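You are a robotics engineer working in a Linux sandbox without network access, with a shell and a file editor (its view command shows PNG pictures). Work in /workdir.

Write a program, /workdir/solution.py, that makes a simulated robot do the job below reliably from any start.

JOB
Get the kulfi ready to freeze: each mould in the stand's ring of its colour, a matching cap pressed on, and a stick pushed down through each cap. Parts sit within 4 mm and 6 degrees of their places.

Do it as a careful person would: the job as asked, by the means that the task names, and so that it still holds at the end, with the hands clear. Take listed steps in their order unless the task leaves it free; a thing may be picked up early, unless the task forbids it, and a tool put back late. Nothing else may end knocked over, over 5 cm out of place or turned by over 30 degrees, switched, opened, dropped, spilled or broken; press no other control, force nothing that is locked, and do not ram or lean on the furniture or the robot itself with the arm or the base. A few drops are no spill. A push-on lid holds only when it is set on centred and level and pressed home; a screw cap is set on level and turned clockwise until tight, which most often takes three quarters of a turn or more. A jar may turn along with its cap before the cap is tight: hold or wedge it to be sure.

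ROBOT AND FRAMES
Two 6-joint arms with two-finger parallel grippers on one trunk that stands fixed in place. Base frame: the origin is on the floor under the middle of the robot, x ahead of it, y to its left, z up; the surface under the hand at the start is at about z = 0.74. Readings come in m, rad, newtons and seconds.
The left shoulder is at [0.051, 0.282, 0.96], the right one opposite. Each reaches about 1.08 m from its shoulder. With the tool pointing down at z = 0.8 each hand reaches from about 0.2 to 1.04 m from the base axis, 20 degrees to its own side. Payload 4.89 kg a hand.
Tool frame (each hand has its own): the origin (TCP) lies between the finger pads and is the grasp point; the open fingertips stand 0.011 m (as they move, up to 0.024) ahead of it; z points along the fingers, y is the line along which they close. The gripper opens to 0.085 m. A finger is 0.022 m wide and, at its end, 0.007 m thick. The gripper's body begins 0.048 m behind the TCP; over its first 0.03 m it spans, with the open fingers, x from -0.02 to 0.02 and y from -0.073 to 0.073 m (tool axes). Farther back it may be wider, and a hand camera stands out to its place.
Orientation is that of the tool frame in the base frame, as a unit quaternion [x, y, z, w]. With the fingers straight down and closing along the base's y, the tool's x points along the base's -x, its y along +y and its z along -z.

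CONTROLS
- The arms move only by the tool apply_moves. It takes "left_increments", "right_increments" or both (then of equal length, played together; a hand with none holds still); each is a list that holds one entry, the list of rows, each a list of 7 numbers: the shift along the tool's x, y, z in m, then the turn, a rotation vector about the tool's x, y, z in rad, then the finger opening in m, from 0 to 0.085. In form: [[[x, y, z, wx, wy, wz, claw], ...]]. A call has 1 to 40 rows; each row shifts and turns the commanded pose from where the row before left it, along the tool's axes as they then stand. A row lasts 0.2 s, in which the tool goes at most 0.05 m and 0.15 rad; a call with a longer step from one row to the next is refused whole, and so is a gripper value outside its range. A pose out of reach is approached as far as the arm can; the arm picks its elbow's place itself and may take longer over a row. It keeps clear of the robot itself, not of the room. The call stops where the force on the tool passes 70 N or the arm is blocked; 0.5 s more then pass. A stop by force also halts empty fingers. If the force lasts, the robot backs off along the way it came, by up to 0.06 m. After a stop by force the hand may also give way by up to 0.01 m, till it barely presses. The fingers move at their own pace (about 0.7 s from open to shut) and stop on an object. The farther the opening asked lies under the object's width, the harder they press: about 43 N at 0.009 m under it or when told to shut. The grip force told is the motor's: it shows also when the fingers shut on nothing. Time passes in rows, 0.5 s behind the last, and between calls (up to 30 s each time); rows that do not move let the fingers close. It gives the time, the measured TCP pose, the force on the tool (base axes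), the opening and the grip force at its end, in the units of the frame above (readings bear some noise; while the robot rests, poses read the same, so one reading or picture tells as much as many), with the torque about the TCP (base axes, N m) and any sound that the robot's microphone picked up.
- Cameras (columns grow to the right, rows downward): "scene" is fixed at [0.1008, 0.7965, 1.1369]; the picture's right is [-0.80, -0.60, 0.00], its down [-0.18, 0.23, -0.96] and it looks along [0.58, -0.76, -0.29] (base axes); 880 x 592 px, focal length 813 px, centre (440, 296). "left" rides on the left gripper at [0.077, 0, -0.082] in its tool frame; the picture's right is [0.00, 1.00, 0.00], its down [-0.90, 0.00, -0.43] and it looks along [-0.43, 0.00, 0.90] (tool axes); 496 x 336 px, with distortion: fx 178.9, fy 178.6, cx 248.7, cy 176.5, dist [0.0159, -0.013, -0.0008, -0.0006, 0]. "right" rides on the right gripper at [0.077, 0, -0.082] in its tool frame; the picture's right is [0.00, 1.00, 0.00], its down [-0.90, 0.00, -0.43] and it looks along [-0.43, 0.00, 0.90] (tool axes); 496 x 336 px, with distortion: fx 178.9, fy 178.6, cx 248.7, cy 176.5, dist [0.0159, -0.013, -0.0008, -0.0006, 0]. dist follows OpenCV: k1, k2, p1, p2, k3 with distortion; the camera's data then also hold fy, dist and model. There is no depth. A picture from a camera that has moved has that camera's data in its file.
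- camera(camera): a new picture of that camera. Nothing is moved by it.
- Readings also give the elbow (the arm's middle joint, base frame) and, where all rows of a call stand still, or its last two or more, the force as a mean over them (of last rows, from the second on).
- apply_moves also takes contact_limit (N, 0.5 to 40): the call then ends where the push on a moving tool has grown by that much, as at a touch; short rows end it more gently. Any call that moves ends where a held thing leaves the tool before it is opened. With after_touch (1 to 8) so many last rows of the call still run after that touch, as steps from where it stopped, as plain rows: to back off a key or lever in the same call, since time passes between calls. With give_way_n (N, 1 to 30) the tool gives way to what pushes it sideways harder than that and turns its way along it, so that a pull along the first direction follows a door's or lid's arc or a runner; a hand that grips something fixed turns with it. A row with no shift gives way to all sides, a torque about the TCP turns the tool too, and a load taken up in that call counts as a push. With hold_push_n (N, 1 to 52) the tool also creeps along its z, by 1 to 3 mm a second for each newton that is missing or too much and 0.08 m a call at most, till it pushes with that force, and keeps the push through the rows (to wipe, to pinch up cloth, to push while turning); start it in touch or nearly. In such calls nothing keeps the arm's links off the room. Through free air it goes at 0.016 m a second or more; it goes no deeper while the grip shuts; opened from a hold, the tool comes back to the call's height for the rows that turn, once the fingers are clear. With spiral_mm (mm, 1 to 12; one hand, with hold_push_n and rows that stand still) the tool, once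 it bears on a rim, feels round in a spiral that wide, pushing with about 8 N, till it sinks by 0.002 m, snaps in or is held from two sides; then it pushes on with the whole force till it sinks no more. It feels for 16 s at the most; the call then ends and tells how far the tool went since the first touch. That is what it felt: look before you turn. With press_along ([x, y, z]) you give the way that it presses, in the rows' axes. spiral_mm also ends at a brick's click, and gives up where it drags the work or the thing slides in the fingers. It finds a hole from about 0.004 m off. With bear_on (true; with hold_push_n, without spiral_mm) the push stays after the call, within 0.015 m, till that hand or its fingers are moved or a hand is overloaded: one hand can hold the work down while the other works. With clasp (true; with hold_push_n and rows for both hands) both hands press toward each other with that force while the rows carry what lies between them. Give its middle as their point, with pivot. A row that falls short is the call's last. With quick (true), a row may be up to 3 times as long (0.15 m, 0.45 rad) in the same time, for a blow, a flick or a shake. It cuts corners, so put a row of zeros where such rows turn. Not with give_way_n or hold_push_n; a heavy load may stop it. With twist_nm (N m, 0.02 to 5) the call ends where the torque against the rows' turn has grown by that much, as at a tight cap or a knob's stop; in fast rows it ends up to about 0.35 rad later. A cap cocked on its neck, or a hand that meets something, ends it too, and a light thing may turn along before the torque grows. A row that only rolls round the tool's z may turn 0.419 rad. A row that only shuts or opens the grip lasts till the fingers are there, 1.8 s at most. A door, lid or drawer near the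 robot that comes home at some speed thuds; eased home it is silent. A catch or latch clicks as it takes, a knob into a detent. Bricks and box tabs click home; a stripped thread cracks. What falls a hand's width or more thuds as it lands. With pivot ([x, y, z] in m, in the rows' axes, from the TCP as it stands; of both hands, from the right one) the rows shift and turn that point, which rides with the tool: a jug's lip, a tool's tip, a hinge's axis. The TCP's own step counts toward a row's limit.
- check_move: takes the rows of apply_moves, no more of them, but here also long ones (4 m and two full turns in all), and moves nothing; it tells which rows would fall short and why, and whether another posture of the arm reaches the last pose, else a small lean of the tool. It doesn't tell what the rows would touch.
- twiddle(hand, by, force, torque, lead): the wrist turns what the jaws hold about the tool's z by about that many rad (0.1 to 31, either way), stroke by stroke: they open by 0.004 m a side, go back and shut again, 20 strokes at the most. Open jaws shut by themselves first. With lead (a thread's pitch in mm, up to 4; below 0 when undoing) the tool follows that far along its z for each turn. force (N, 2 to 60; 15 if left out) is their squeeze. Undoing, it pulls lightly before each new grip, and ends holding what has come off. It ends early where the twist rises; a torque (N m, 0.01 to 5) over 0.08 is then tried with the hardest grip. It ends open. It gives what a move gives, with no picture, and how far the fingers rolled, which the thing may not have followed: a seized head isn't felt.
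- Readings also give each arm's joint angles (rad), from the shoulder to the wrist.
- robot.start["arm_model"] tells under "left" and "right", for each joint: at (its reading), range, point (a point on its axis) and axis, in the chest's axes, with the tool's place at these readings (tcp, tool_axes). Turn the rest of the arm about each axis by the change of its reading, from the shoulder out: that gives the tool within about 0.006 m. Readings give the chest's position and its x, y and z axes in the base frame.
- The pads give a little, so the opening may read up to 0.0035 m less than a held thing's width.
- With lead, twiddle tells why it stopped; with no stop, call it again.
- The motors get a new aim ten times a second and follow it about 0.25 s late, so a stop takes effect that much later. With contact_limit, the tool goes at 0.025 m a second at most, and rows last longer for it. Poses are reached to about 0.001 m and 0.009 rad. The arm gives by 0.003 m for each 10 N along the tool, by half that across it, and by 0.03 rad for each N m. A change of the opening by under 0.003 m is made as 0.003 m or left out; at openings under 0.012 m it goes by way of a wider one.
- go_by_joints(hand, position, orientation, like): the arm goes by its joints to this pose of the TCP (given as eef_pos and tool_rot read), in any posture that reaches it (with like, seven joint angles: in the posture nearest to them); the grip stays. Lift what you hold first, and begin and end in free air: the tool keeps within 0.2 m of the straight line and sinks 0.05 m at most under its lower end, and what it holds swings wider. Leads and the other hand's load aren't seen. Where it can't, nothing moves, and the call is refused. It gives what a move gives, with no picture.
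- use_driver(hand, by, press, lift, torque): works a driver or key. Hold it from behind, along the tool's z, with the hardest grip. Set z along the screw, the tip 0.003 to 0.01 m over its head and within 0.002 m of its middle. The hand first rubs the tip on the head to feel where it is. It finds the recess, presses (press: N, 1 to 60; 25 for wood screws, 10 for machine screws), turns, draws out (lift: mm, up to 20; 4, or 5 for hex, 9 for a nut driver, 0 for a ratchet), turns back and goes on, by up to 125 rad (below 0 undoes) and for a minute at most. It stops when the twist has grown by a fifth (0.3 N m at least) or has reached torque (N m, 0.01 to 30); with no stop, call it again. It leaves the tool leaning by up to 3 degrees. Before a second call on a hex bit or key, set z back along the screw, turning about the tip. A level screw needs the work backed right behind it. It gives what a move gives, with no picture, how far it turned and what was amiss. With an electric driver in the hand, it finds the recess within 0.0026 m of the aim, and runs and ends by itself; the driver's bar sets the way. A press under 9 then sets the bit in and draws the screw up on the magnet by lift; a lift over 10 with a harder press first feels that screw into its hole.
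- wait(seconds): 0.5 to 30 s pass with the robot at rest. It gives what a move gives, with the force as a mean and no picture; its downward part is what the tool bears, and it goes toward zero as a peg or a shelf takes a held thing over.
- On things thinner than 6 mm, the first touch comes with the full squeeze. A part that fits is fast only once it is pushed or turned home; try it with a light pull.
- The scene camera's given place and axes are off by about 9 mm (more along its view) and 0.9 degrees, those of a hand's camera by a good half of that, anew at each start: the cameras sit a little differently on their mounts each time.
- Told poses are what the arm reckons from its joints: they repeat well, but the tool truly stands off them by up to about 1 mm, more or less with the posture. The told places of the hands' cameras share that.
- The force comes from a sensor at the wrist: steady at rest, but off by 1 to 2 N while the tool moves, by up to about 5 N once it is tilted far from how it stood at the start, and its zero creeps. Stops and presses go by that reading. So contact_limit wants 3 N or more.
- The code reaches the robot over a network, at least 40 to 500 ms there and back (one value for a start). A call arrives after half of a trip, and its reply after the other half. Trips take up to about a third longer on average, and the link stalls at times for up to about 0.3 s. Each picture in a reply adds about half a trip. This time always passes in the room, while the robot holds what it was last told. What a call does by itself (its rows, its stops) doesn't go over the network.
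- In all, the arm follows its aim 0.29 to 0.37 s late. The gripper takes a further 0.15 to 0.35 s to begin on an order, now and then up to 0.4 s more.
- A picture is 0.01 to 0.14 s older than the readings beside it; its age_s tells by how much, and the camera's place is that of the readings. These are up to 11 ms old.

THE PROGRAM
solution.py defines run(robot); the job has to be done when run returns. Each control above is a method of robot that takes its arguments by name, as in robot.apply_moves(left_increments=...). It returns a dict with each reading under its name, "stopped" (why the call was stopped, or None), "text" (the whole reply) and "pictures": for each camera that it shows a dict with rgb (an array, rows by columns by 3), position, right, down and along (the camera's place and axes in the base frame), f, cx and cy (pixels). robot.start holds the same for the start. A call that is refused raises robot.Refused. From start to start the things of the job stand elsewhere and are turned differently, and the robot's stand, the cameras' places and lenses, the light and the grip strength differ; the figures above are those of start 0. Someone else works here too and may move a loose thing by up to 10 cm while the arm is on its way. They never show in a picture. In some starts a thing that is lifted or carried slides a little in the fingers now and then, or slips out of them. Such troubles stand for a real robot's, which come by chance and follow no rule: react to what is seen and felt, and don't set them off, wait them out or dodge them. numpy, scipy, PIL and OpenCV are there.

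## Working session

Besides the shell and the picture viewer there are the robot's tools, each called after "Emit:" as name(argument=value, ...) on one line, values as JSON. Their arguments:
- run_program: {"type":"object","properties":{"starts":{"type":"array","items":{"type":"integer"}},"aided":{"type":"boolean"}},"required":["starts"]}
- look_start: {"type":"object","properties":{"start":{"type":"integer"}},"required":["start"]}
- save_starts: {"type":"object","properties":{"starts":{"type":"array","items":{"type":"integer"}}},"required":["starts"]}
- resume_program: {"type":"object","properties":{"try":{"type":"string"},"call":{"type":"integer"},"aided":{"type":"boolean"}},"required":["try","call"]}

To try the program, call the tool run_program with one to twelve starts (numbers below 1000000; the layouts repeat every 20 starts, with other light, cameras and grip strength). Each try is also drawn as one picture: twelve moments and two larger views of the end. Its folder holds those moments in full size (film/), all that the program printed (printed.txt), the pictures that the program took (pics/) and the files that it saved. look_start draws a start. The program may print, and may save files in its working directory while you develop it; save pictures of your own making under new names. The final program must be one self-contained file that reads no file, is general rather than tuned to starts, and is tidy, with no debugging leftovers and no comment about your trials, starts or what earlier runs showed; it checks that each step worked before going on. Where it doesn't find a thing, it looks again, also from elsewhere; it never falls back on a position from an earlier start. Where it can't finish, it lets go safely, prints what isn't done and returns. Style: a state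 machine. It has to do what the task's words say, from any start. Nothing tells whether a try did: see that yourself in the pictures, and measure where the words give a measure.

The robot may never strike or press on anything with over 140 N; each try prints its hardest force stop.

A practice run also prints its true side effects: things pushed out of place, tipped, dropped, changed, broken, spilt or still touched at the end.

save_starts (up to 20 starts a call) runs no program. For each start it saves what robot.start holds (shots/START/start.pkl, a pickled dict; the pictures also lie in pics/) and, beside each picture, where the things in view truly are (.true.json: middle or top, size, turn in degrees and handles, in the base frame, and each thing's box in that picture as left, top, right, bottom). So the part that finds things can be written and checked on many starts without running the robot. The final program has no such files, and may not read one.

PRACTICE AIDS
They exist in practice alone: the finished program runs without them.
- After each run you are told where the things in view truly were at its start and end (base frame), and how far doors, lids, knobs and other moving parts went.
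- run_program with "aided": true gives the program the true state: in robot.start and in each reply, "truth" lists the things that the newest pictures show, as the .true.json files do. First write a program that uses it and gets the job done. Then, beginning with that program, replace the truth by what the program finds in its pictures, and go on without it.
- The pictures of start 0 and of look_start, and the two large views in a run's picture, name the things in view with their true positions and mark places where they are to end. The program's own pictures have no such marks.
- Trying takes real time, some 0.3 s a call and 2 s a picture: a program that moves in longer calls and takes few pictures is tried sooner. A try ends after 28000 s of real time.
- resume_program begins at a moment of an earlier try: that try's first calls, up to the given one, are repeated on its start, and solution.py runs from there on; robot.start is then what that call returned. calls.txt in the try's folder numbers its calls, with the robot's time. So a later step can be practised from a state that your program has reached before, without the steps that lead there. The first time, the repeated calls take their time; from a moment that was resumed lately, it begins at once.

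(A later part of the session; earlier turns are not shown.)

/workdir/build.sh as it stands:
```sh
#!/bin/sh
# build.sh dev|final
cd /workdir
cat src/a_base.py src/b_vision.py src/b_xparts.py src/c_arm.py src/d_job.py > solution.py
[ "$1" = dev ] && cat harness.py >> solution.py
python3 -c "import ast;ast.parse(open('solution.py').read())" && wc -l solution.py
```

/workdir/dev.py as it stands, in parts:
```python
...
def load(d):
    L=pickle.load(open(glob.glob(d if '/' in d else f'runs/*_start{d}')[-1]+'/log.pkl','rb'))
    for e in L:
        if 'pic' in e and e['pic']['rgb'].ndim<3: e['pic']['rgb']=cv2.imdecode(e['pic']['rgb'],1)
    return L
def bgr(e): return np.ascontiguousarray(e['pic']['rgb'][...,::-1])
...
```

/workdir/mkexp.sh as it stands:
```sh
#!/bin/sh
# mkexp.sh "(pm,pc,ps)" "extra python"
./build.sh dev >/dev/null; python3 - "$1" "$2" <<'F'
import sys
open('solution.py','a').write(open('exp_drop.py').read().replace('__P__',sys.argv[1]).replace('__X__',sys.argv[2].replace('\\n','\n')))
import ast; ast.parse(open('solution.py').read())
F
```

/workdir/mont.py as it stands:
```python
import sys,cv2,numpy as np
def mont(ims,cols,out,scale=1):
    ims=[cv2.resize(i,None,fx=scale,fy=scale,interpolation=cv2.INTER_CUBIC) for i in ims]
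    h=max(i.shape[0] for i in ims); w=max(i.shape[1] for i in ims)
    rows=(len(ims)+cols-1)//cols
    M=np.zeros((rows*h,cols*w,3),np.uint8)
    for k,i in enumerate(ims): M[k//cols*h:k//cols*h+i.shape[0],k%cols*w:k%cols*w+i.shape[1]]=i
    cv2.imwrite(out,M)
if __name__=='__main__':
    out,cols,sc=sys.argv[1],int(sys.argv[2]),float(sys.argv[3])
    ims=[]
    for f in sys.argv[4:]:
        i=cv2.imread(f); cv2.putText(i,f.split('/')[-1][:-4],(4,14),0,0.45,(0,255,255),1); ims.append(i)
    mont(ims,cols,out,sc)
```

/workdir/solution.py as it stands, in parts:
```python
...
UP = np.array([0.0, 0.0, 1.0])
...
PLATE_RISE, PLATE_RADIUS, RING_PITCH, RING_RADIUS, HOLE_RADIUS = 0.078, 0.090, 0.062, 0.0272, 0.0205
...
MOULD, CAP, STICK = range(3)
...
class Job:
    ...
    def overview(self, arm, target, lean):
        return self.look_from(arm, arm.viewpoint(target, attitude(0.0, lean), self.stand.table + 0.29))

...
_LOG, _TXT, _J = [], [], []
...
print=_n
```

```bash
cd /workdir && ls runs/012_start41/film; for d in runs/012_*; do echo == $d; grep -h "DROP" $d/log.txt | cut -c1-100; done; python3 - <<'E'
import cv2
print(cv2.imread('/workdir/runs/012_start41/film.png').shape)
import glob
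for f in sorted(glob.glob('/workdir/runs/012_start41/film/*'))[-3:]: print(f,cv2.imread(f).shape)
E
```

```text
00_0s.png
01_40s.png
02_65s.png
03_111s.png
04_170s.png
05_253s.png
06_320s.png
07_444s.png
08_620s.png
09_808s.png
10_907s.png
11_1045s.png
== runs/012_start41
    DROP pink mould at [0.6263 0.5132 0.9893] None 110.6
    DROP pink mould at [0.62   0.228  0.9893] None 184.4
    DROP green mould at [0.5425 0.5593 0.9899] None 258.5
    DROP orange mould at [0.6352 0.2079 0.9777] None 328.8
    DROP green mould at [0.5429 0.5594 0.9895] None 457.8
    DROP green mould at [0.6142 0.2619 0.9892] None 526.5
    DROP orange cap at [0.4783 0.0727 0.8429] None 739.6
    DROP orange cap at [0.6405 0.125  0.9249] None 947.3
== runs/012_start42
    DROP pink mould at [0.6736 0.5719 0.962 ] None 111.4
    DROP green mould at [0.5977 0.5187 0.9889] None 174.8
    DROP pink mould at [0.672  0.5478 0.989 ] thud 386.5
    DROP orange cap at [0.5899 0.2294 0.9248] None 552.1
    DROP pink cap at [0.5911 0.1156 0.9251] None 651.4
    DROP green cap at [ 0.6159 -0.0464  0.9253] None 753.4
    DROP orange cap at [0.6701 0.021  0.8953] None 1014
    DROP orange cap at [0.6871 0.1905 0.8596] None 1103
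    DROP orange cap at [0.4342 0.1669 0.8372] None 1226
== runs/012_start43
    DROP green mould at [0.5418 0.4357 0.962 ] None 239.3
    DROP orange mould at [0.6192 0.395  0.9896] None 300.8
    DROP green mould at [0.5557 0.2911 0.9887] None 375.2
    DROP orange mould at [0.596  0.1202 0.9904] None 453.2
    DROP pink cap at [0.5995 0.1814 0.9194] None 523.8
    DROP green cap at [0.559  0.1218 0.9253] None 575.8
    DROP green cap at [0.5752 0.1929 0.9255] None 722.5
    DROP pink cap at [0.5864 0.1439 0.9253] None 832
== runs/012_start44
    DROP orange mould at [0.6222 0.3284 0.9898] None 157.4
    DROP pink mould at [0.5651 0.1959 0.9878] None 232.2
    DROP orange mould at [0.6339 0.1551 0.9677] None 283.1
    DROP green mould at [0.5789 0.2701 0.9894] None 314.9
    DROP green mould at [0.5573 0.4068 0.9893] None 388.8
    DROP pink cap at [0.6306 0.1918 0.9251] None 501.6
    DROP pink cap at [0.6102 0.1249 0.9254] None 578.4
    DROP orange cap at [0.547  0.0498 0.8567] None 674.7
== runs/012_start45
    DROP orange mould at [0.6317 0.1745 0.9525] None 128.1
    DROP green mould at [0.69   0.0852 0.9904] None 207.9
    DROP green mould at [0.6341 0.4646 0.9888] None 336.3
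    DROP green mould at [0.6339 0.4642 0.9892] None 402.9
    DROP orange cap at [0.6589 0.1702 0.9247] None 564.1
    DROP green cap at [0.7229 0.0438 0.9248] None 674.9
    DROP orange cap at [0.665  0.0322 0.8825] None 962.5
    DROP green cap at [ 0.8484 -0.1716  0.9249] None 1043
== runs/012_start46
    DROP green mould at [0.5717 0.1073 0.9896] None 146.4
    DROP orange mould at [0.591  0.2274 0.9892] None 219.4
    DROP pink mould at [0.5874 0.2935 0.9904] None 351.1
    DROP green mould at [0.5643 0.2517 0.9895] None 426.5
    DROP pink cap at [0.5903 0.1151 0.9258] None 541.8
    DROP orange cap at [0.535  0.0663 0.9259] None 620.1
(1000, 1280, 3)
/workdir/runs/012_start41/film/09_808s.png (400, 640, 3)
/workdir/runs/012_start41/film/10_907s.png (400, 640, 3)
/workdir/runs/012_start41/film/11_1045s.png (400, 640, 3)
```

```bash
cd /workdir && python3 - <<'E'
import cv2,glob
from mont import mont
ims=[]
for d in sorted(glob.glob('runs/012_*')):
    i=cv2.imread(sorted(glob.glob(d+'/film/*'))[-1]); cv2.putText(i,d[-2:],(4,20),0,0.7,(0,255,255),2); ims.append(i)
mont(ims,2,'pics/m.png')
E
```

```text
(no output)
```

View /workdir/pics/m.png

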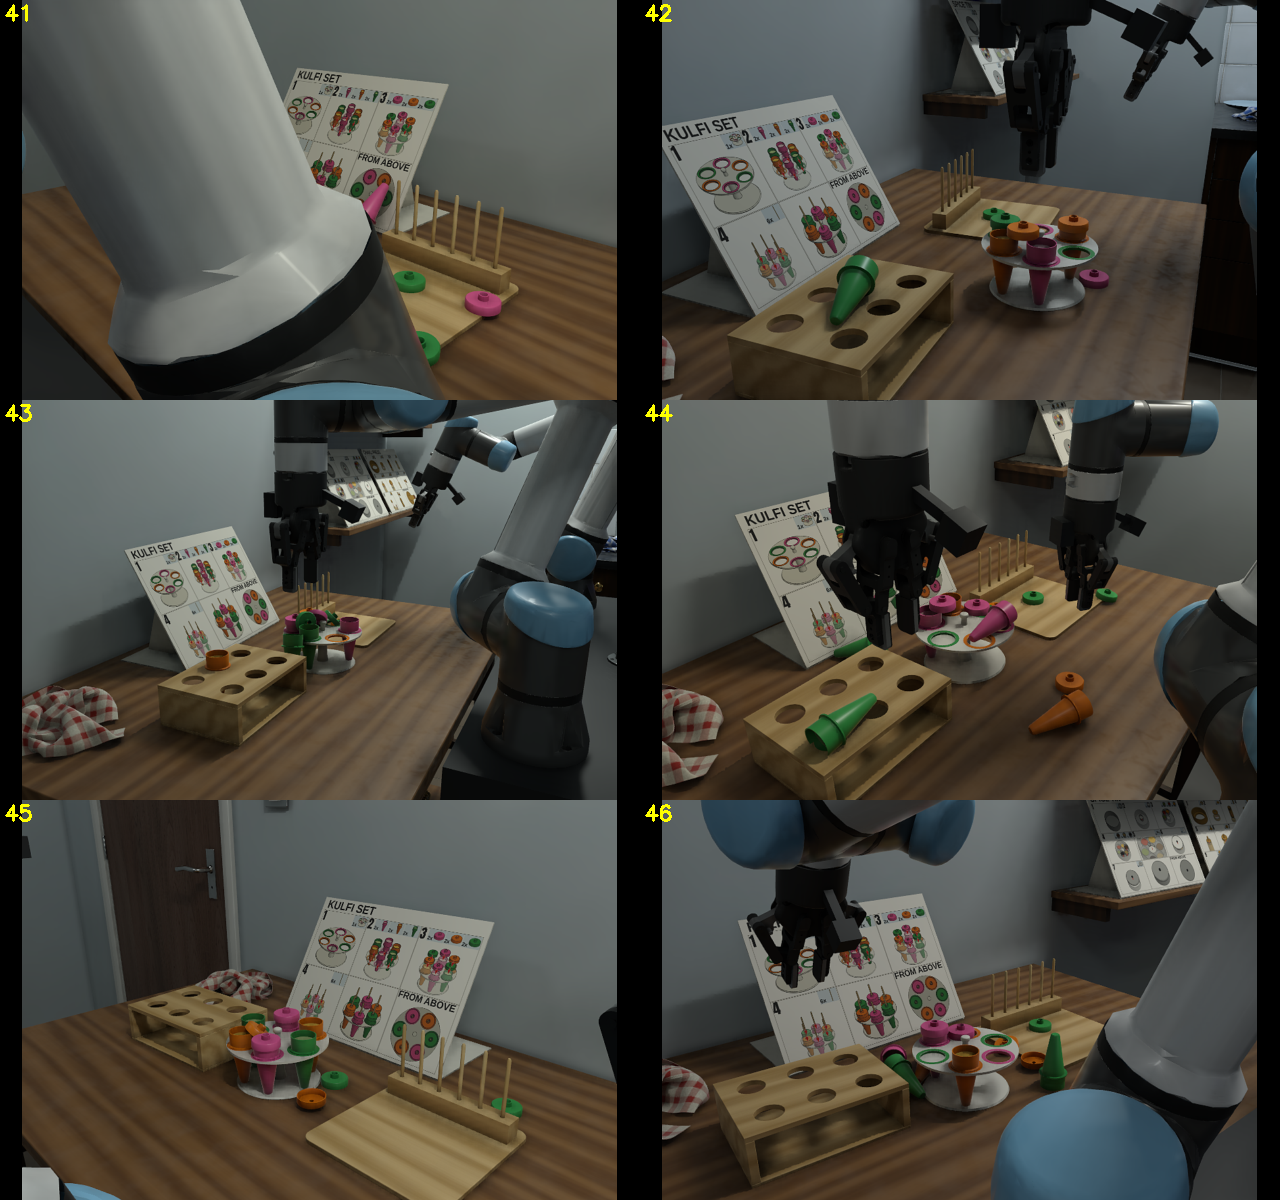

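```bash
cd /workdir && cat > t10.py <<'E'
from dev import *
ims=[]
for d in ['runs/012_start44','runs/012_start46']:
    L=load(d); e=L[-1]
    S=[e for e in L if e['tag']=='survey'][-8:]
    print(d,[ (t['name'],t['centre'],t['tilt']) for t in S[-1]['truth'] if 'mould' in t['name']]); print(S[-1]['truth'][1])
    for e in S:
        if e['cam']=='left': ims.append(bgr(e))
mont(ims,2,'pics/m.png',1.25)
E
python3 t10.py
```

```text
runs/012_start44 [('green kulfi mould', [0.534, 0.495, 0.835], 96), ('orange kulfi mould', [0.637, 0.154, 0.795], 0), ('pink kulfi mould', [0.528, 0.18, 0.833], 81), ('green kulfi mould', [0.752, 0.293, 0.757], 78), ('orange kulfi mould', [0.361, 0.24, 0.757], 78), ('pink kulfi mould', [0.635, 0.215, 0.795], 0)]
{'name': 'green kulfi mould', 'centre': [0.534, 0.495, 0.835], 'size': [0.049, 0.049, 0.098], 'yaw': 179.0, 'tilt': 96, 'foot_top_z': [0.798, 0.871]}
runs/012_start46 [('green kulfi mould', [0.607, 0.216, 0.757], 78), ('orange kulfi mould', [0.495, 0.175, 0.795], 0), ('pink kulfi mould', [0.602, 0.16, 0.795], 0), ('green kulfi mould', [0.459, 0.009, 0.789], 180), ('orange kulfi mould', [0.636, 0.157, 0.757], 78), ('pink kulfi mould', [0.707, 0.183, 0.757], 78)]
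{'name': 'green kulfi mould', 'centre': [0.607, 0.216, 0.757], 'size': [0.049, 0.049, 0.098], 'yaw': -85.0, 'tilt': 78, 'foot_top_z': [0.716, 0.799]}
```

View /workdir/pics/m.png

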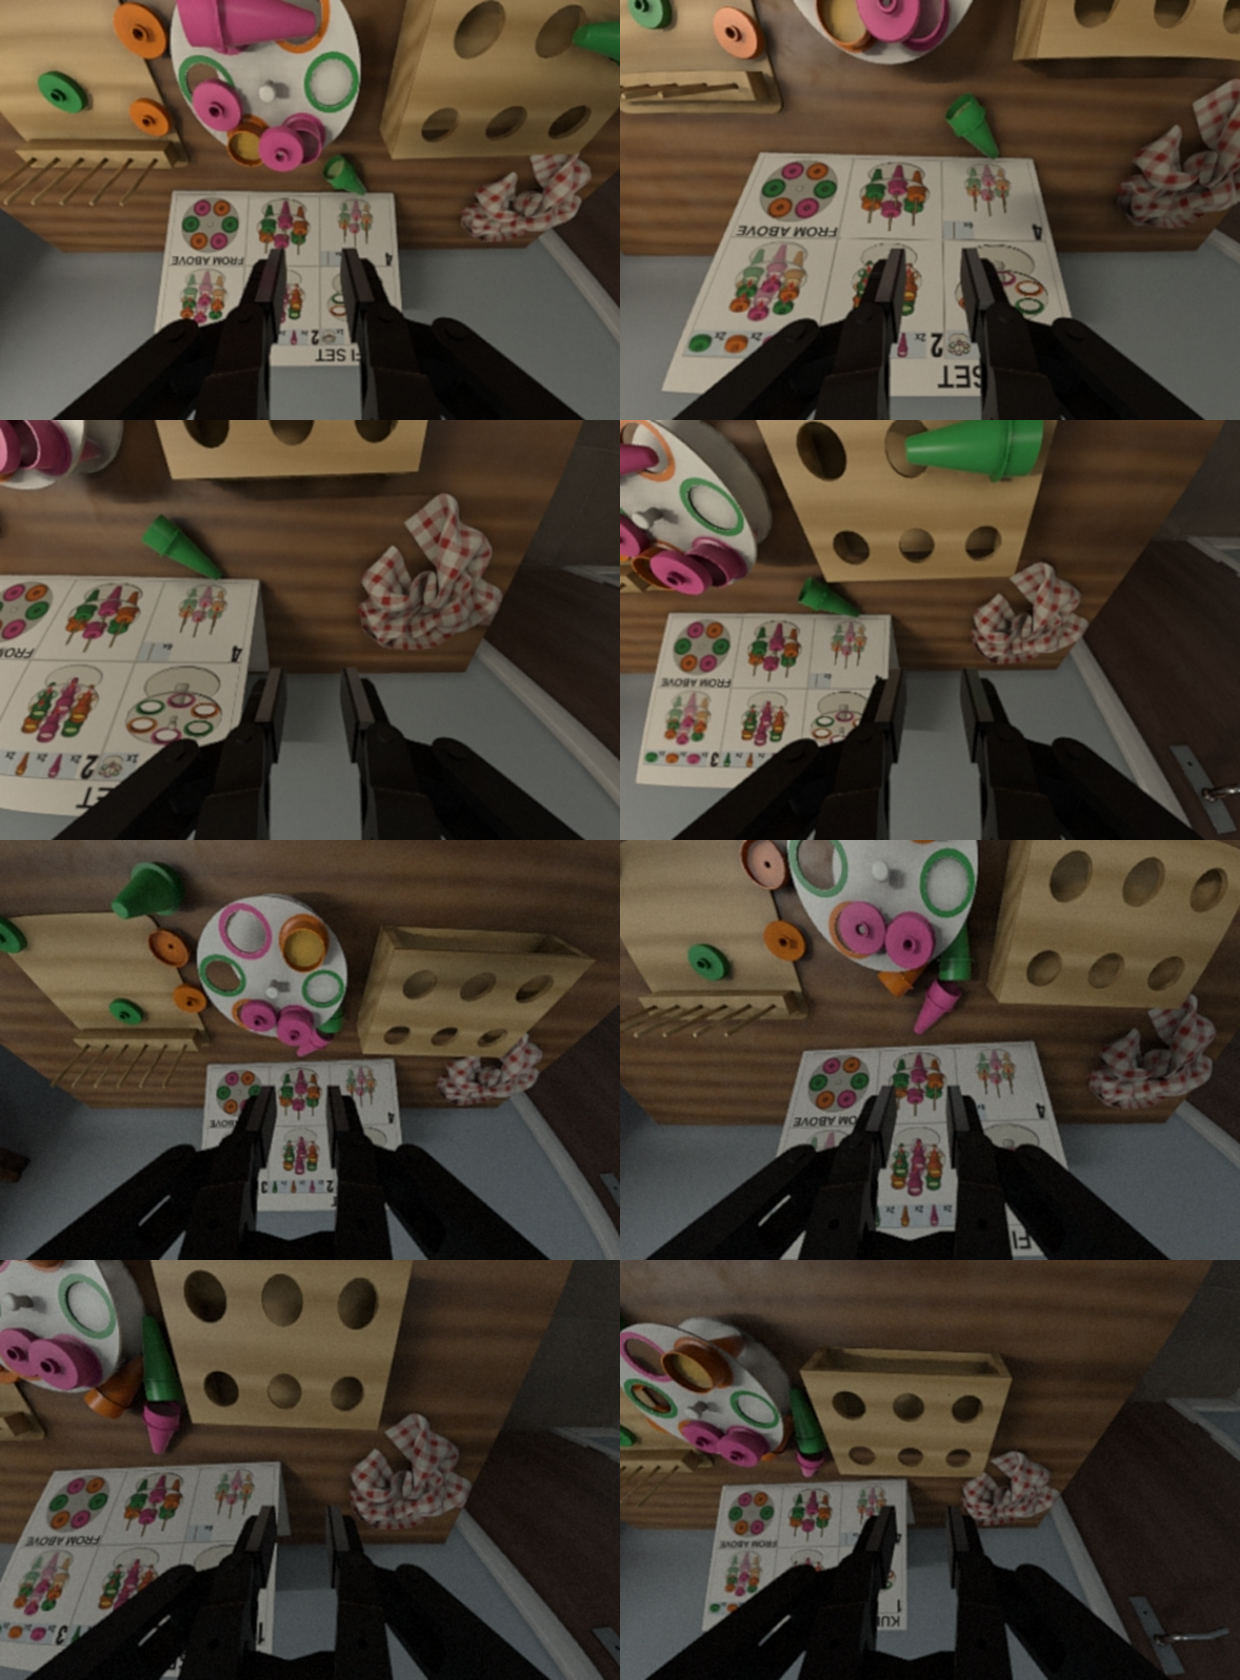

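```bash
cd /workdir && cat > extra_b.py <<'E'
Job.SURVEYS_IN_VAIN=0
Job.SETBACKS_PER_STEP=5
print=_n
_sv=Job.survey
def _sv2(self):
    r=_sv(self)
    if sum(self.setbacks.values()) and self.kind==STICK:
        _J[1]='search'; middle=self.stand.centre-PLATE_RISE*UP
        for arm in sorted(self.arms,key=lambda arm: arm not in self.out):
            for x,y in ((-0.02,0.0),(0.2,0.0),(0.2,0.18),(-0.02,0.18)) if arm.side=='left' else ((-0.02,-0.16),(0.2,-0.16),(0.2,-0.34),(-0.02,-0.34)):
                self.overview(arm,middle+[x-0.1,y,0],-0.3)
    return r
Job.survey=_sv2
E
./mkexp.sh "(0.0,0.0,0.75)" "$(cat extra_b.py)"; tail -3 solution.py
```

```text
                self.overview(arm,middle+[x-0.1,y,0],-0.3)
    return r
Job.survey=_sv2
```

Emit:
run_program(starts=[47,48,49,50,52,54], aided=true)

```text
start 47: the program ran to its end; ended at 1067 s after 525 calls; force stops 0; side effects: none; picture: runs/013_start47/film.png
truly, at the start (base frame, m): round kulfi stand middle [0.549, 0.223, 0.79], turned -99.0 degrees; green kulfi mould middle [0.542, 0.56, 0.795], turned -90.0 degrees; kulfi stick middle [0.677, 0.056, 0.81], turned -89.0 degrees; orange kulfi mould middle [0.627, 0.485, 0.795], turned -90.0 degrees; kulfi stick middle [0.677, 0.02, 0.81], turned -89.0 degrees; pink kulfi mould middle [0.542, 0.41, 0.795], turned -90.0 degrees; kulfi stick middle [0.678, -0.016, 0.81], turned -89.0 degrees; green kulfi mould middle [0.542, 0.485, 0.795], turned -90.0 degrees; kulfi stick middle [0.678, -0.052, 0.81], turned -89.0 degrees; orange kulfi mould middle [0.627, 0.41, 0.795], turned -90.0 degrees; kulfi stick middle [0.679, -0.088, 0.81], turned -89.0 degrees; pink kulfi mould middle [0.627, 0.56, 0.795], turned -90.0 degrees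; kulfi stick middle [0.679, -0.124, 0.81], turned -89.0 degrees; green kulfi cap middle [0.498, -0.116, 0.758], turned -60.0 degrees; orange kulfi cap middle [0.63, 0.045, 0.758], turned 73.0 degrees; pink kulfi cap middle [0.515, -0.036, 0.758], turned 91.0 degrees
truly, at the end (base frame, m): round kulfi stand middle [0.55, 0.226, 0.79], turned -101.0 degrees; green kulfi mould middle [0.562, 0.287, 0.795], turned 177.0 degrees; kulfi stick middle [0.651, 0.197, 0.795], turned -72.0 degrees; orange kulfi mould middle [0.503, 0.267, 0.795], turned -58.0 degrees; kulfi stick middle [0.491, 0.207, 0.838], turned -119.0 degrees; pink kulfi mould middle [0.491, 0.206, 0.795], turned -72.0 degrees; kulfi stick middle [0.609, 0.247, 0.838], turned -72.0 degrees; green kulfi mould middle [0.539, 0.165, 0.795], turned -157.0 degrees; kulfi stick middle [0.539, 0.164, 0.838], turned -110.0 degrees; orange kulfi mould middle [0.597, 0.186, 0.795], turned -11.0 degrees; kulfi stick middle [0.541, 0.237, 0.841], turned -44.0 degrees; pink kulfi mould middle [0.608, 0.247, 0.795], turned -143.0 degrees; kulfi stick middle [0.607, 0.064, 0.751], turned 15.0 degrees; green kulfi cap middle [0.562, 0.287, 0.844], turned -41.0 degrees; orange kulfi cap middle [0.503, 0.267, 0.844], turned 160.0 degrees; pink kulfi cap middle [0.608, 0.247, 0.844], turned 103.0 degrees

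start 48: the program ran to its end; ended at 1055 s after 542 calls; force stops 0; side effects: none; picture: runs/013_start48/film.png
truly, at the start (base frame, m): round kulfi stand middle [0.617, 0.224, 0.79], turned -86.0 degrees; green kulfi mould middle [0.589, 0.568, 0.795], turned -90.0 degrees; kulfi stick middle [0.764, 0.049, 0.81], turned -92.0 degrees; orange kulfi mould middle [0.674, 0.494, 0.795], turned -90.0 degrees; kulfi stick middle [0.763, 0.013, 0.81], turned -92.0 degrees; pink kulfi mould middle [0.59, 0.418, 0.795], turned -90.0 degrees; kulfi stick middle [0.762, -0.023, 0.81], turned -92.0 degrees; green kulfi mould middle [0.589, 0.493, 0.795], turned -90.0 degrees; kulfi stick middle [0.762, -0.059, 0.81], turned -92.0 degrees; orange kulfi mould middle [0.675, 0.419, 0.795], turned -90.0 degrees; kulfi stick middle [0.761, -0.095, 0.81], turned -92.0 degrees; pink kulfi mould middle [0.674, 0.569, 0.795], turned -90.0 degrees; kulfi stick middle [0.76, -0.131, 0.81], turned -92.0 degrees; green kulfi cap middle [0.571, -0.157, 0.756], turned 139.0 degrees; orange kulfi cap middle [0.681, 0.039, 0.758], turned 88.0 degrees; pink kulfi cap middle [0.563, -0.036, 0.758], turned 58.0 degrees
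truly, at the end (base frame, m): round kulfi stand middle [0.622, 0.226, 0.79], turned -91.0 degrees; green kulfi mould middle [0.621, 0.164, 0.795], turned -180.0 degrees; kulfi stick middle [0.569, 0.257, 0.838], turned -117.0 degrees; orange kulfi mould middle [0.674, 0.195, 0.795], turned 176.0 degrees; kulfi stick middle [0.676, 0.256, 0.838], turned -71.0 degrees; pink kulfi mould middle [0.568, 0.197, 0.795], turned -121.0 degrees; kulfi stick middle [0.717, 0.137, 0.743], turned -31.0 degrees; green kulfi mould middle [0.623, 0.288, 0.795], turned -161.0 degrees; kulfi stick middle [0.694, 0.163, 0.743], turned 143.0 degrees; orange kulfi mould middle [0.568, 0.257, 0.795], turned -67.0 degrees; kulfi stick middle [0.59, 0.106, 0.743], turned -94.0 degrees; pink kulfi mould middle [0.676, 0.256, 0.795], turned -154.0 degrees; kulfi stick middle [0.56, 0.125, 0.743], turned -94.0 degrees; green kulfi cap middle [0.621, 0.164, 0.844], turned 64.0 degrees; orange kulfi cap middle [0.674, 0.195, 0.844], turned 4.0 degrees; pink kulfi cap middle [0.568, 0.197, 0.844], turned 159.0 degrees

start 49: the program ran to its end; ended at 1169 s after 590 calls; force stops 0; side effects: none; picture: runs/013_start49/film.png
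truly, at the start (base frame, m): round kulfi stand middle [0.585, 0.23, 0.79], turned -96.0 degrees; green kulfi mould middle [0.542, 0.56, 0.795], turned -90.0 degrees; kulfi stick middle [0.682, 0.047, 0.81], turned -90.0 degrees; orange kulfi mould middle [0.627, 0.485, 0.795], turned -90.0 degrees; kulfi stick middle [0.682, 0.011, 0.81], turned -90.0 degrees; pink kulfi mould middle [0.542, 0.41, 0.795], turned -90.0 degrees; kulfi stick middle [0.683, -0.025, 0.81], turned -90.0 degrees; green kulfi mould middle [0.542, 0.485, 0.795], turned -90.0 degrees; kulfi stick middle [0.683, -0.061, 0.81], turned -90.0 degrees; orange kulfi mould middle [0.627, 0.41, 0.795], turned -90.0 degrees; kulfi stick middle [0.683, -0.097, 0.81], turned -90.0 degrees; pink kulfi mould middle [0.627, 0.56, 0.795], turned -90.0 degrees; kulfi stick middle [0.684, -0.133, 0.81], turned -90.0 degrees; green kulfi cap middle [0.498, -0.137, 0.758], turned -127.0 degrees; orange kulfi cap middle [0.627, 0.054, 0.758], turned 49.0 degrees; pink kulfi cap middle [0.505, -0.051, 0.758], turned 36.0 degrees
truly, at the end (base frame, m): round kulfi stand middle [0.583, 0.23, 0.79], turned -103.0 degrees; green kulfi mould middle [0.598, 0.289, 0.795], turned 173.0 degrees; kulfi stick middle [0.642, 0.247, 0.838], turned -75.0 degrees; orange kulfi mould middle [0.629, 0.188, 0.795], turned -111.0 degrees; kulfi stick middle [0.598, 0.289, 0.838], turned -40.0 degrees; pink kulfi mould middle [0.523, 0.213, 0.795], turned -64.0 degrees; kulfi stick middle [0.568, 0.168, 0.838], turned -117.0 degrees; green kulfi mould middle [0.568, 0.168, 0.795], turned -146.0 degrees; kulfi stick middle [0.629, 0.187, 0.838], turned -80.0 degrees; orange kulfi mould middle [0.538, 0.272, 0.795], turned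 -43.0 degrees; kulfi stick middle [0.537, 0.272, 0.838], turned -22.0 degrees; pink kulfi mould middle [0.642, 0.248, 0.795], turned -144.0 degrees; kulfi stick middle [0.522, 0.213, 0.838], turned -120.0 degrees; green kulfi cap middle [0.568, 0.168, 0.844], turned 167.0 degrees; orange kulfi cap middle [0.629, 0.188, 0.844], turned -2.0 degrees; pink kulfi cap middle [0.642, 0.248, 0.844], turned 62.0 degrees

start 50: the program ran to its end; ended at 977 s after 473 calls; force stops 0; side effects: none; picture: runs/013_start50/film.png
truly, at the start (base frame, m): round kulfi stand middle [0.547, 0.118, 0.79], turned -102.0 degrees; green kulfi mould middle [0.542, 0.46, 0.795], turned -90.0 degrees; kulfi stick middle [0.69, -0.05, 0.81], turned -90.0 degrees; orange kulfi mould middle [0.627, 0.385, 0.795], turned -90.0 degrees; kulfi stick middle [0.69, -0.086, 0.81], turned -90.0 degrees; pink kulfi mould middle [0.542, 0.31, 0.795], turned -90.0 degrees; kulfi stick middle [0.69, -0.122, 0.81], turned -90.0 degrees; green kulfi mould middle [0.542, 0.385, 0.795], turned -90.0 degrees; kulfi stick middle [0.69, -0.158, 0.81], turned -90.0 degrees; orange kulfi mould middle [0.627, 0.31, 0.795], turned -90.0 degrees; kulfi stick middle [0.69, -0.194, 0.81], turned -90.0 degrees; pink kulfi mould middle [0.627, 0.46, 0.795], turned -90.0 degrees; kulfi stick middle [0.69, -0.23, 0.81], turned -90.0 degrees; green kulfi cap middle [0.501, -0.218, 0.758], turned 177.0 degrees; orange kulfi cap middle [0.489, -0.045, 0.758], turned 159.0 degrees; pink kulfi cap middle [0.498, -0.14, 0.758], turned -69.0 degrees
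truly, at the end (base frame, m): round kulfi stand middle [0.549, 0.118, 0.79], turned -102.0 degrees; green kulfi mould middle [0.56, 0.179, 0.795], turned -89.0 degrees; kulfi stick middle [0.559, 0.179, 0.838], turned -79.0 degrees; orange kulfi mould middle [0.597, 0.077, 0.795], turned -58.0 degrees; kulfi stick middle [0.572, -0.013, 0.743], turned 89.0 degrees; pink kulfi mould middle [0.608, 0.139, 0.795], turned -75.0 degrees; kulfi stick middle [0.564, 0.078, 0.821], turned 32.0 degrees; green kulfi mould middle [0.537, 0.057, 0.795], turned -94.0 degrees; kulfi stick middle [0.516, 0.111, 0.835], turned -124.0 degrees; orange kulfi mould middle [0.502, 0.159, 0.795], turned -80.0 degrees; kulfi stick middle [0.534, 0.121, 0.849], turned 19.0 degrees; pink kulfi mould middle [0.49, 0.098, 0.795], turned 170.0 degrees; kulfi stick middle [0.565, 0.021, 0.799], turned -87.0 degrees; green kulfi cap middle [0.56, 0.179, 0.844], turned -154.0 degrees; orange kulfi cap middle [0.502, 0.159, 0.844], turned 167.0 degrees; pink kulfi cap middle [0.608, 0.139, 0.844], turned -58.0 degrees

start 52: the program ran to its end; ended at 1459 s after 754 calls; force stops 0; side effects: none; picture: runs/013_start52/film.png
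truly, at the start (base frame, m): round kulfi stand middle [0.725, 0.187, 0.79], turned -91.0 degrees; green kulfi mould middle [0.692, 0.51, 0.795], turned -90.0 degrees; kulfi stick middle [0.845, -0.005, 0.81], turned -91.0 degrees; orange kulfi mould middle [0.777, 0.435, 0.795], turned -90.0 degrees; kulfi stick middle [0.844, -0.041, 0.81], turned -91.0 degrees; pink kulfi mould middle [0.692, 0.36, 0.795], turned -90.0 degrees; kulfi stick middle [0.844, -0.077, 0.81], turned -91.0 degrees; green kulfi mould middle [0.692, 0.435, 0.795], turned -90.0 degrees; kulfi stick middle [0.843, -0.113, 0.81], turned -91.0 degrees; orange kulfi mould middle [0.777, 0.36, 0.795], turned -90.0 degrees; kulfi stick middle [0.843, -0.149, 0.81], turned -91.0 degrees; pink kulfi mould middle [0.777, 0.51, 0.795], turned -90.0 degrees; kulfi stick middle [0.842, -0.185, 0.81], turned -91.0 degrees; green kulfi cap middle [0.624, -0.196, 0.755], turned 113.0 degrees; orange kulfi cap middle [0.796, -0.02, 0.758], turned 156.0 degrees; pink kulfi cap middle [0.664, -0.058, 0.758], turned 174.0 degrees
truly, at the end (base frame, m): round kulfi stand middle [0.724, 0.188, 0.79], turned -90.0 degrees; green kulfi mould middle [0.722, 0.25, 0.795], turned -82.0 degrees; kulfi stick middle [0.706, 0.207, 0.821], turned 23.0 degrees; orange kulfi mould middle [0.778, 0.157, 0.795], turned -5.0 degrees; kulfi stick middle [0.594, 0.194, 0.743], turned 170.0 degrees; pink kulfi mould middle [0.776, 0.219, 0.795], turned -56.0 degrees; kulfi stick middle [0.791, 0.19, 0.821], turned -95.0 degrees; green kulfi mould middle [0.724, 0.124, 0.795], turned -175.0 degrees; kulfi stick middle [0.654, 0.103, 0.743], turned -98.0 degrees; orange kulfi mould middle [0.671, 0.22, 0.795], turned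 -29.0 degrees; kulfi stick middle [0.67, 0.22, 0.838], turned -44.0 degrees; pink kulfi mould middle [0.669, 0.156, 0.795], turned -135.0 degrees; kulfi stick middle [0.768, -0.01, 0.751], turned -159.0 degrees; green kulfi cap middle [0.554, -0.161, 0.75], turned 112.0 degrees; orange kulfi cap middle [0.671, 0.22, 0.844], turned -110.0 degrees; pink kulfi cap middle [0.776, 0.219, 0.844], turned -171.0 degrees

start 54: the program ran to its end; ended at 1287 s after 678 calls; force stops 0; side effects: kulfi stick is still touched; picture: runs/013_start54/film.png
truly, at the start (base frame, m): round kulfi stand middle [0.614, 0.16, 0.79], turned -78.0 degrees; green kulfi mould middle [0.591, 0.517, 0.795], turned -89.0 degrees; kulfi stick middle [0.722, -0.007, 0.81], turned -78.0 degrees; orange kulfi mould middle [0.677, 0.444, 0.795], turned -89.0 degrees; kulfi stick middle [0.73, -0.043, 0.81], turned -78.0 degrees; pink kulfi mould middle [0.593, 0.367, 0.795], turned -89.0 degrees; kulfi stick middle [0.738, -0.078, 0.81], turned -78.0 degrees; green kulfi mould middle [0.592, 0.442, 0.795], turned -89.0 degrees; kulfi stick middle [0.745, -0.113, 0.81], turned -78.0 degrees; orange kulfi mould middle [0.678, 0.369, 0.795], turned -89.0 degrees; kulfi stick middle [0.753, -0.148, 0.81], turned -78.0 degrees; pink kulfi mould middle [0.676, 0.519, 0.795], turned -89.0 degrees; kulfi stick middle [0.761, -0.183, 0.81], turned -78.0 degrees; green kulfi cap middle [0.599, -0.206, 0.758], turned 102.0 degrees; orange kulfi cap middle [0.677, -0.032, 0.758], turned -160.0 degrees; pink kulfi cap middle [0.546, -0.139, 0.758], turned 16.0 degrees
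truly, at the end (base frame, m): round kulfi stand middle [0.615, 0.161, 0.79], turned -87.0 degrees; green kulfi mould middle [0.614, 0.222, 0.795], turned -162.0 degrees; kulfi stick middle [0.67, 0.162, 0.821], turned -100.0 degrees; orange kulfi mould middle [0.67, 0.132, 0.795], turned -4.0 degrees; kulfi stick middle [0.56, 0.189, 0.839], turned -125.0 degrees; pink kulfi mould middle [0.564, 0.127, 0.795], turned -79.0 degrees; kulfi stick middle [0.588, 0.192, 0.821], turned -160.0 degrees; green kulfi mould middle [0.618, 0.1, 0.795], turned -175.0 degrees; kulfi stick middle [0.596, 0.225, 0.992], turned -31.0 degrees; orange kulfi mould middle [0.56, 0.189, 0.795], turned 167.0 degrees; kulfi stick middle [0.753, -0.148, 0.81], turned -78.0 degrees; pink kulfi mould middle [0.667, 0.195, 0.795], turned -144.0 degrees; kulfi stick middle [0.76, -0.185, 0.811], turned -75.0 degrees; green kulfi cap middle [0.614, 0.222, 0.844], turned 137.0 degrees; orange kulfi cap middle [0.67, 0.132, 0.844], turned -143.0 degrees; pink kulfi cap middle [0.667, 0.195, 0.844], turned 24.0 degrees
```

```bash
cd /workdir && for d in runs/013_*; do echo == $d; grep -h "DROP\|SLIP" $d/log.txt | cut -c1-100; grep -h '^!!' $d/log.txt | grep -v drop | sort | uniq -c; done; tail -32 runs/013_start54/log.txt | cut -c1-150;  python3 - <<'E'
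import cv2,glob
from mont import mont
ims=[]
for d in sorted(glob.glob('runs/013_*')):
    i=cv2.imread(sorted(glob.glob(d+'/film/*'))[-1]); cv2.putText(i,d[-2:],(4,20),0,0.7,(0,255,255),2); ims.append(i)
mont(ims,2,'pics/m.png')
E
```

```text
== runs/013_start47
    DROP stick at [0.575  0.1924 1.0042] None 777.8
    DROP stick at [0.4904 0.2056 1.0038] None 832.7
    DROP stick at [0.5384 0.1645 0.9923] None 887
    DROP stick at [ 0.6389 -0.0401  1.0327] None 932.4
    DROP stick at [0.5273 0.203  1.0322] None 1026
== runs/013_start48
    DROP stick at [0.6841 0.0912 1.0037] None 739.2
    DROP stick at [0.6655 0.0719 1.0319] None 785.8
    DROP stick at [0.7641 0.0117 0.9872] None 868.8
    DROP stick at [0.6861 0.0597 1.0314] None 1001
    DROP stick at [0.6289 0.133  1.0321] None 1034
== runs/013_start49
    DROP stick at [ 0.6847 -0.0613  1.0021] None 904.2
== runs/013_start50
    DROP stick at [ 0.6302 -0.0074  1.0054] None 761.8
    DROP stick at [0.5373 0.1233 1.0332] None 849.2
    DROP stick at [0.5433 0.0885 1.0319] None 884.4
    DROP stick at [0.551  0.0598 1.0331] None 920.1
    DROP stick at [0.5714 0.0078 1.0335] None 953.6
== runs/013_start52
    DROP stick at [0.7342 0.1428 1.0035] None 851.5
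    DROP stick at [0.7103 0.1635 1.0044] thud 951.7
    DROP stick at [0.7356 0.0701 1.0324] None 995.3
    DROP stick at [ 0.8409 -0.1859  1.0329] None 1043
    DROP stick at [ 0.8    -0.0937  1.0326] None 1229
    DROP stick at [0.6897 0.1549 1.0323] None 1278
      1 !! Setback('the green cap is not where it was seen')
      2 !! Setback('the stick is not seen in its ring')
      1 !! Setback('the stick is not where it was seen')
      1 !! Setback('the stick missed the hole in the cap')
== runs/013_start54
    DROP stick at [0.5579 0.1867 0.9957] None 875.3
    DROP stick at [0.5858 0.1305 1.0319] None 925
    DROP stick at [ 0.7609 -0.1835  0.9877] None 969.6
    DROP stick at [0.6009 0.1653 1.0327] None 1061
     36 !! Setback("a goal is out of the left hand's reach")
      1 !! Setback('the orange cap is not where it was seen')
      5 !! Setback('the stick did not go down through the cap')
      1 !! Setback('the stick is not seen in its ring')
!! Setback("a goal is out of the left hand's reach")
set_down: a goal is out of the left hand's reach
RECOVER t 1279 call 671
SET_DOWN t 1280 call 672
!! Setback("a goal is out of the left hand's reach")
set_down: a goal is out of the left hand's reach
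RECOVER t 1280 call 672
SET_DOWN t 1281 call 673
!! Setback("a goal is out of the left hand's reach")
set_down: a goal is out of the left hand's reach
RECOVER t 1281 call 673
SET_DOWN t 1283 call 674
!! Setback("a goal is out of the left hand's reach")
set_down: a goal is out of the left hand's reach
RECOVER t 1283 call 674
SET_DOWN t 1284 call 675
!! Setback("a goal is out of the left hand's reach")
set_down: a goal is out of the left hand's reach
RECOVER t 1284 call 675
SET_DOWN t 1285 call 676
!! Setback("a goal is out of the left hand's reach")
set_down: a goal is out of the left hand's reach
RECOVER t 1285 call 676
SET_DOWN t 1286 call 677
!! Setback("a goal is out of the left hand's reach")
set_down: a goal is out of the left hand's reach
RECOVER t 1286 call 677
SET_DOWN t 1287 call 678
!! Setback("a goal is out of the left hand's reach")
set_down: a goal is out of the left hand's reach
Not done: pink ring 1 has no stick; green ring 2 has no stick; green ring 5 has no stick; orange ring 6 has no stick
real 1805 cpu 66.09
```

View /workdir/pics/m.png

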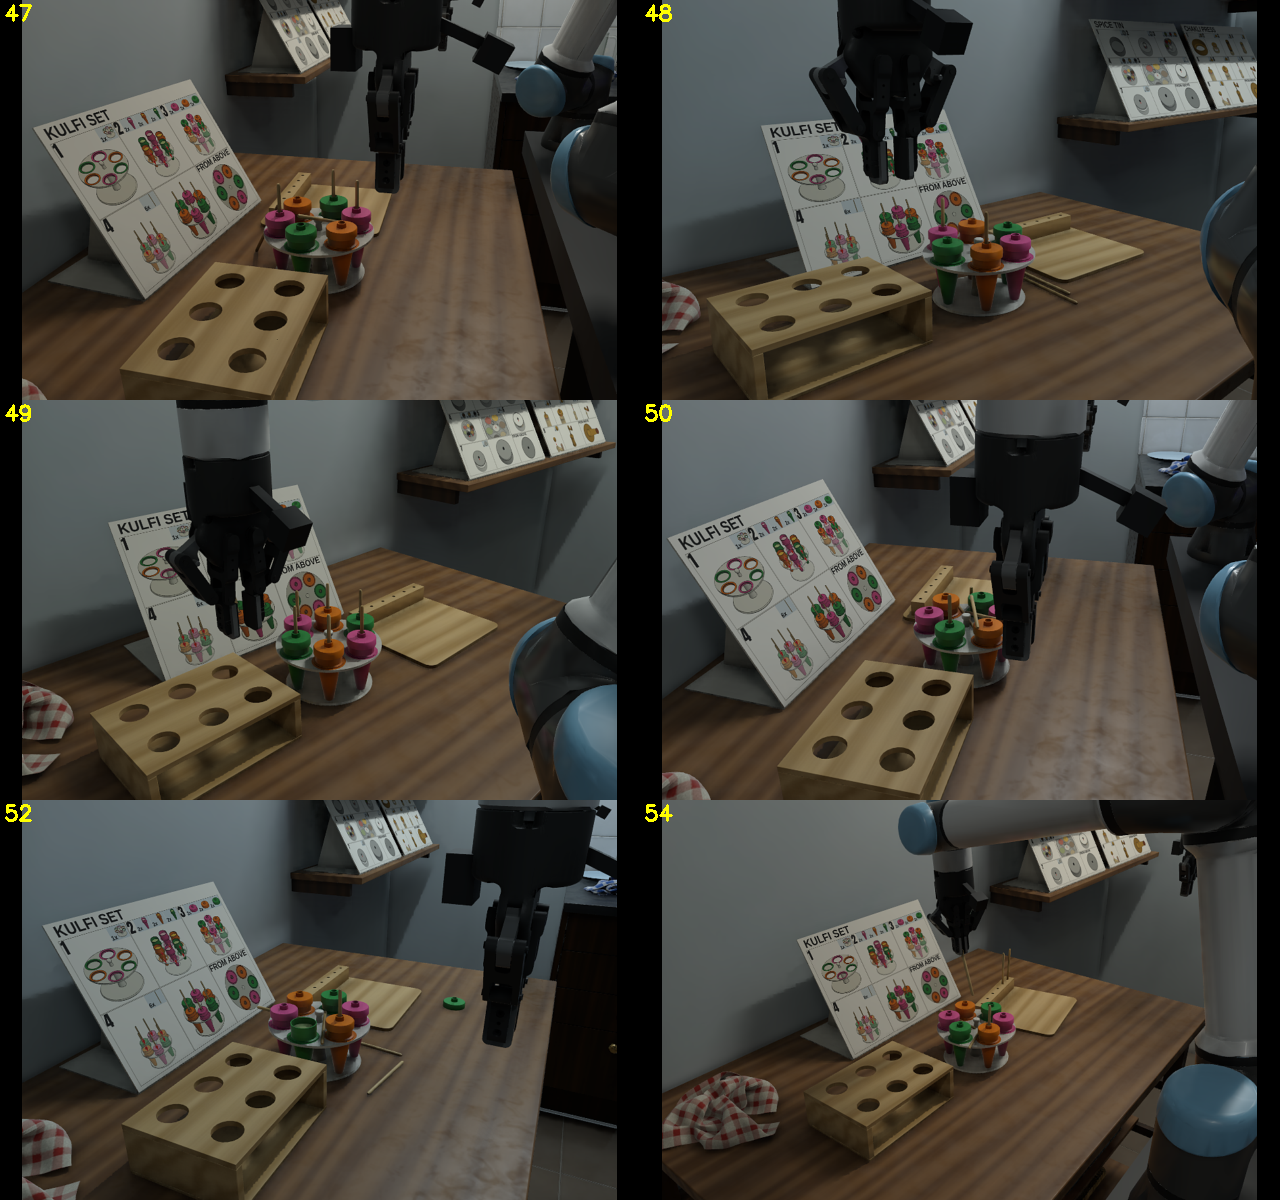

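```bash
cd /workdir && awk '/DROP stick at \[0.6009/{f=1} f' runs/013_start54/log.txt | grep -v "look\|fit_stand\|trimmed" | cut -c1-130 | sed -n 1,62p; grep -n -B12 -A12 "not where" runs/013_start52/log.txt | grep -v look | cut -c1-150 | head -24
```

```text
    DROP stick at [0.6009 0.1653 1.0327] None 1061
!! Setback('drop')
push_stick: drop
RECOVER t 1061 call 536
    grip 0.02 0.02 0.1
LOCATE t 1064 call 538
CHECK t 1066 call 540
    refine_stick 1 0.27 [0.6709 0.1372 0.9011] d [2.3 3.5 0.0] 
    refine_stick 1 0.19 [0.6693 0.1345 0.9011] d [0.8 0.4 0.0] 
!! Setback('the stick is not seen in its ring')
check: the stick is not seen in its ring
RECOVER t 1071 call 544
    grip 0.02 0.02 0
LOCATE t 1074 call 546
SURVEY t 1077 call 548
    find_sticks  0.84 0.78 0.75
CHOOSE t 1131 call 588
    choose left stick ring 1 lean 0.2 None
EXAMINE t 1131 call 588
    refine_stick 2 0.84 [ 0.7435 -0.1124  0.8728] d [-0.5 3.6 0.0] err [-1.5 0.6 0.3] ttilt 0
GRASP t 1140 call 593
    feel False [ 0.7434 -0.112   0.8618] left [0.3 -0.9 -0.9] F [-0.5  0.5  0.3]
    grip 0 0.006 36.4
CARRY t 1152 call 597
    held_tip d [-25.5 6.3 5.4]
    measure_held [-0.3 -0.4 -7.8] [-2.3 6.3 117.0] w 0.006 err [11.4 -1.7 -1.4] ttilt 0
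    fit_part 1 green cap sup 0.78/51 [0.6086 0.2217 0.8463] d [0.9 -0.2 0.0] tilt 0.1 err [-0.4 -0.3 -0.2] ttilt 0
PUSH_STICK t 1157 call 600
    feel False [0.6089 0.2224 0.9792] left [0.7 0.5 -0.1] F [-0.2  0.1  0. ]
    feel False [0.607  0.2228 0.9733] left [0.3 1.3 0.0] F [-0.4  0.3  0.5]
    feel True [0.6069 0.2228 0.9344] left [0.2 1.3 51.1] F [0.  0.3 1.2]
    feel True [0.6075 0.2228 0.9338] left [0.8 1.3 50.5] F [ 0.4 -0.4  1.2]
!! Setback('the stick did not go down through the cap')
push_stick: the stick did not go down through the cap
RECOVER t 1170 call 605
CARRY t 1173 call 606
    held_tip d [19.3 2.7 0.2]
    measure_held [-1.3 -0.5 -6.1] [17.0 9.0 117.2] w 0.006 err [4.0 2.9 -4.5] ttilt 2
    fit_part 1 green cap sup 0.85/54 [0.6129 0.2213 0.8463] d [1.0 -0.7 0.0] tilt 0.0 err [-0.1 -0.7 -0.2] ttilt 0
PUSH_STICK t 1176 call 609
    feel False [0.6134 0.2198 0.9805] left [0.8 -1.6 -0.3] F [-0.7  0.6  0.4]
    feel False [0.6118 0.2214 0.9746] left [1.2 -1.4 -0.2] F [-0.4  0.5  0.3]
    feel True [0.6121 0.2212 0.96  ] left [1.5 -1.6 75.2] F [-0.3  0.9  0.8]
    feel True [0.6122 0.2212 0.96  ] left [1.6 -1.6 75.2] F [0.  0.9 0.8]
!! Setback('the stick did not go down through the cap')
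push_stick: the stick did not go down through the cap
RECOVER t 1187 call 614
CARRY t 1190 call 616
    held_tip d [-23.1 -0.0 3.4]
    measure_held [-0.2 -0.3 -3.9] [-6.2 8.9 120.6] w 0.006 err [15.0 -0.4 -4.6] ttilt 2
    fit_part 1 green cap sup 0.96/53 [0.6129 0.2215 0.8463] d [1.0 -1.0 0.0] tilt 0.2 err [-0.1 -0.5 -0.2] ttilt 0
PUSH_STICK t 1192 call 618
    feel False [0.6119 0.2216 0.9826] left [-0.6 -0.1 -0.6] F [-0.3  0.1  0.2]
    feel False [0.6113 0.221  0.9771] left [-0.6 -0.3 -0.1] F [0.1 0.3 0.3]
    feel True [0.6111 0.2209 0.9333] left [-0.8 -0.4 46.1] F [-0.1  0.4  0.7]
    feel True [0.6117 0.2209 0.9328] left [-0.2 -0.4 45.6] F [ 0.4 -0.1  1.6]
!! Setback('the stick did not go down through the cap')
push_stick: the stick did not go down through the cap
RECOVER t 1206 call 623
CARRY t 1210 call 625
    held_tip d [19.7 1.7 0.8]
    measure_held [-0.6 -0.2 -2.3] [13.5 10.6 121.4] w 0.006 err [7.4 2.5 -8.7] ttilt 4
294-CHECK t 553.2 call 265
296-    fit_stand sup 0.86/117 [0.726  0.1878 0.8185] d [0.5 -0.4 0.1] -0.0
297-    fit_part 1 pink cap sup 0.68/56 [0.7785 0.219  0.8469] d [-1.3 0.3 -0.1] tilt 0.2 err [-0.5 0.9 0.4] ttilt 0
298-CHOOSE t 555.4 call 267
299-    choose left green cap ring 1 lean 0 None
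300-EXAMINE t 555.4 call 267
302-    feel False [ 0.6157 -0.198   0.8252] left [1.1 0.1 1.2] F [0.4 0.5 0.2]
304-    fit_part 2 green cap sup 0.29/156 [ 0.6249 -0.1947  0.7565] d [1.5 1.4 0.6] tilt 10.2 
305-    fit_part 1 green cap sup 0.00/77 [ 0.6249 -0.1947  0.7565] d [0.0 0.0 0.0] tilt 10.2 
306:!! Setback('the green cap is not where it was seen')
307:examine: the green cap is not where it was seen
308-RECOVER t 569.2 call 273
309-    grip 0.028 0.028 0.1
310-LOCATE t 573.2 call 275
312-    fit_stand sup 0.70/166 [0.7259 0.189  0.8185] d [-1.1 -0.0 0.0] -0.2
313-SURVEY t 577.6 call 278
--
673-CHOOSE t 1376 call 700
674-    choose left stick ring 0 lean 0 None
675-EXAMINE t 1376 call 700
678-    refine_stick 2 0.00 [0.724  0.312  0.8732] d [-0.0 -0.0 0.0] 
679:!! Setback('the stick is not where it was seen')
680:examine: the stick is not where it was seen
681-RECOVER t 1384 call 704
```

```bash
cd /workdir && cat > t10.py <<'E'
from dev import *
L=load('runs/013_start52')
S=[e for e in L if e['tag']=='search'][-8:]
print([ (t['centre'],t['tilt']) for t in S[-1]['truth'] if 'stick' in t['name']])
ims=[bgr(e) for e in S if abs(e['p'][1]-0.1)<0.2][:4]
L=load('runs/013_start54')
S=[e for e in L if e['tag']=='carry'][-5:-3]
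ims+=[bgr(e) for e in S]
mont(ims,2,'pics/m.png',1.3)
E
python3 t10.py
```

```text
[([0.706, 0.207, 0.821], 90), ([0.594, 0.194, 0.743], 90), ([0.791, 0.19, 0.821], 90), ([0.654, 0.103, 0.743], 90), ([0.67, 0.22, 0.838], 1), ([0.768, -0.01, 0.751], 90)]
```

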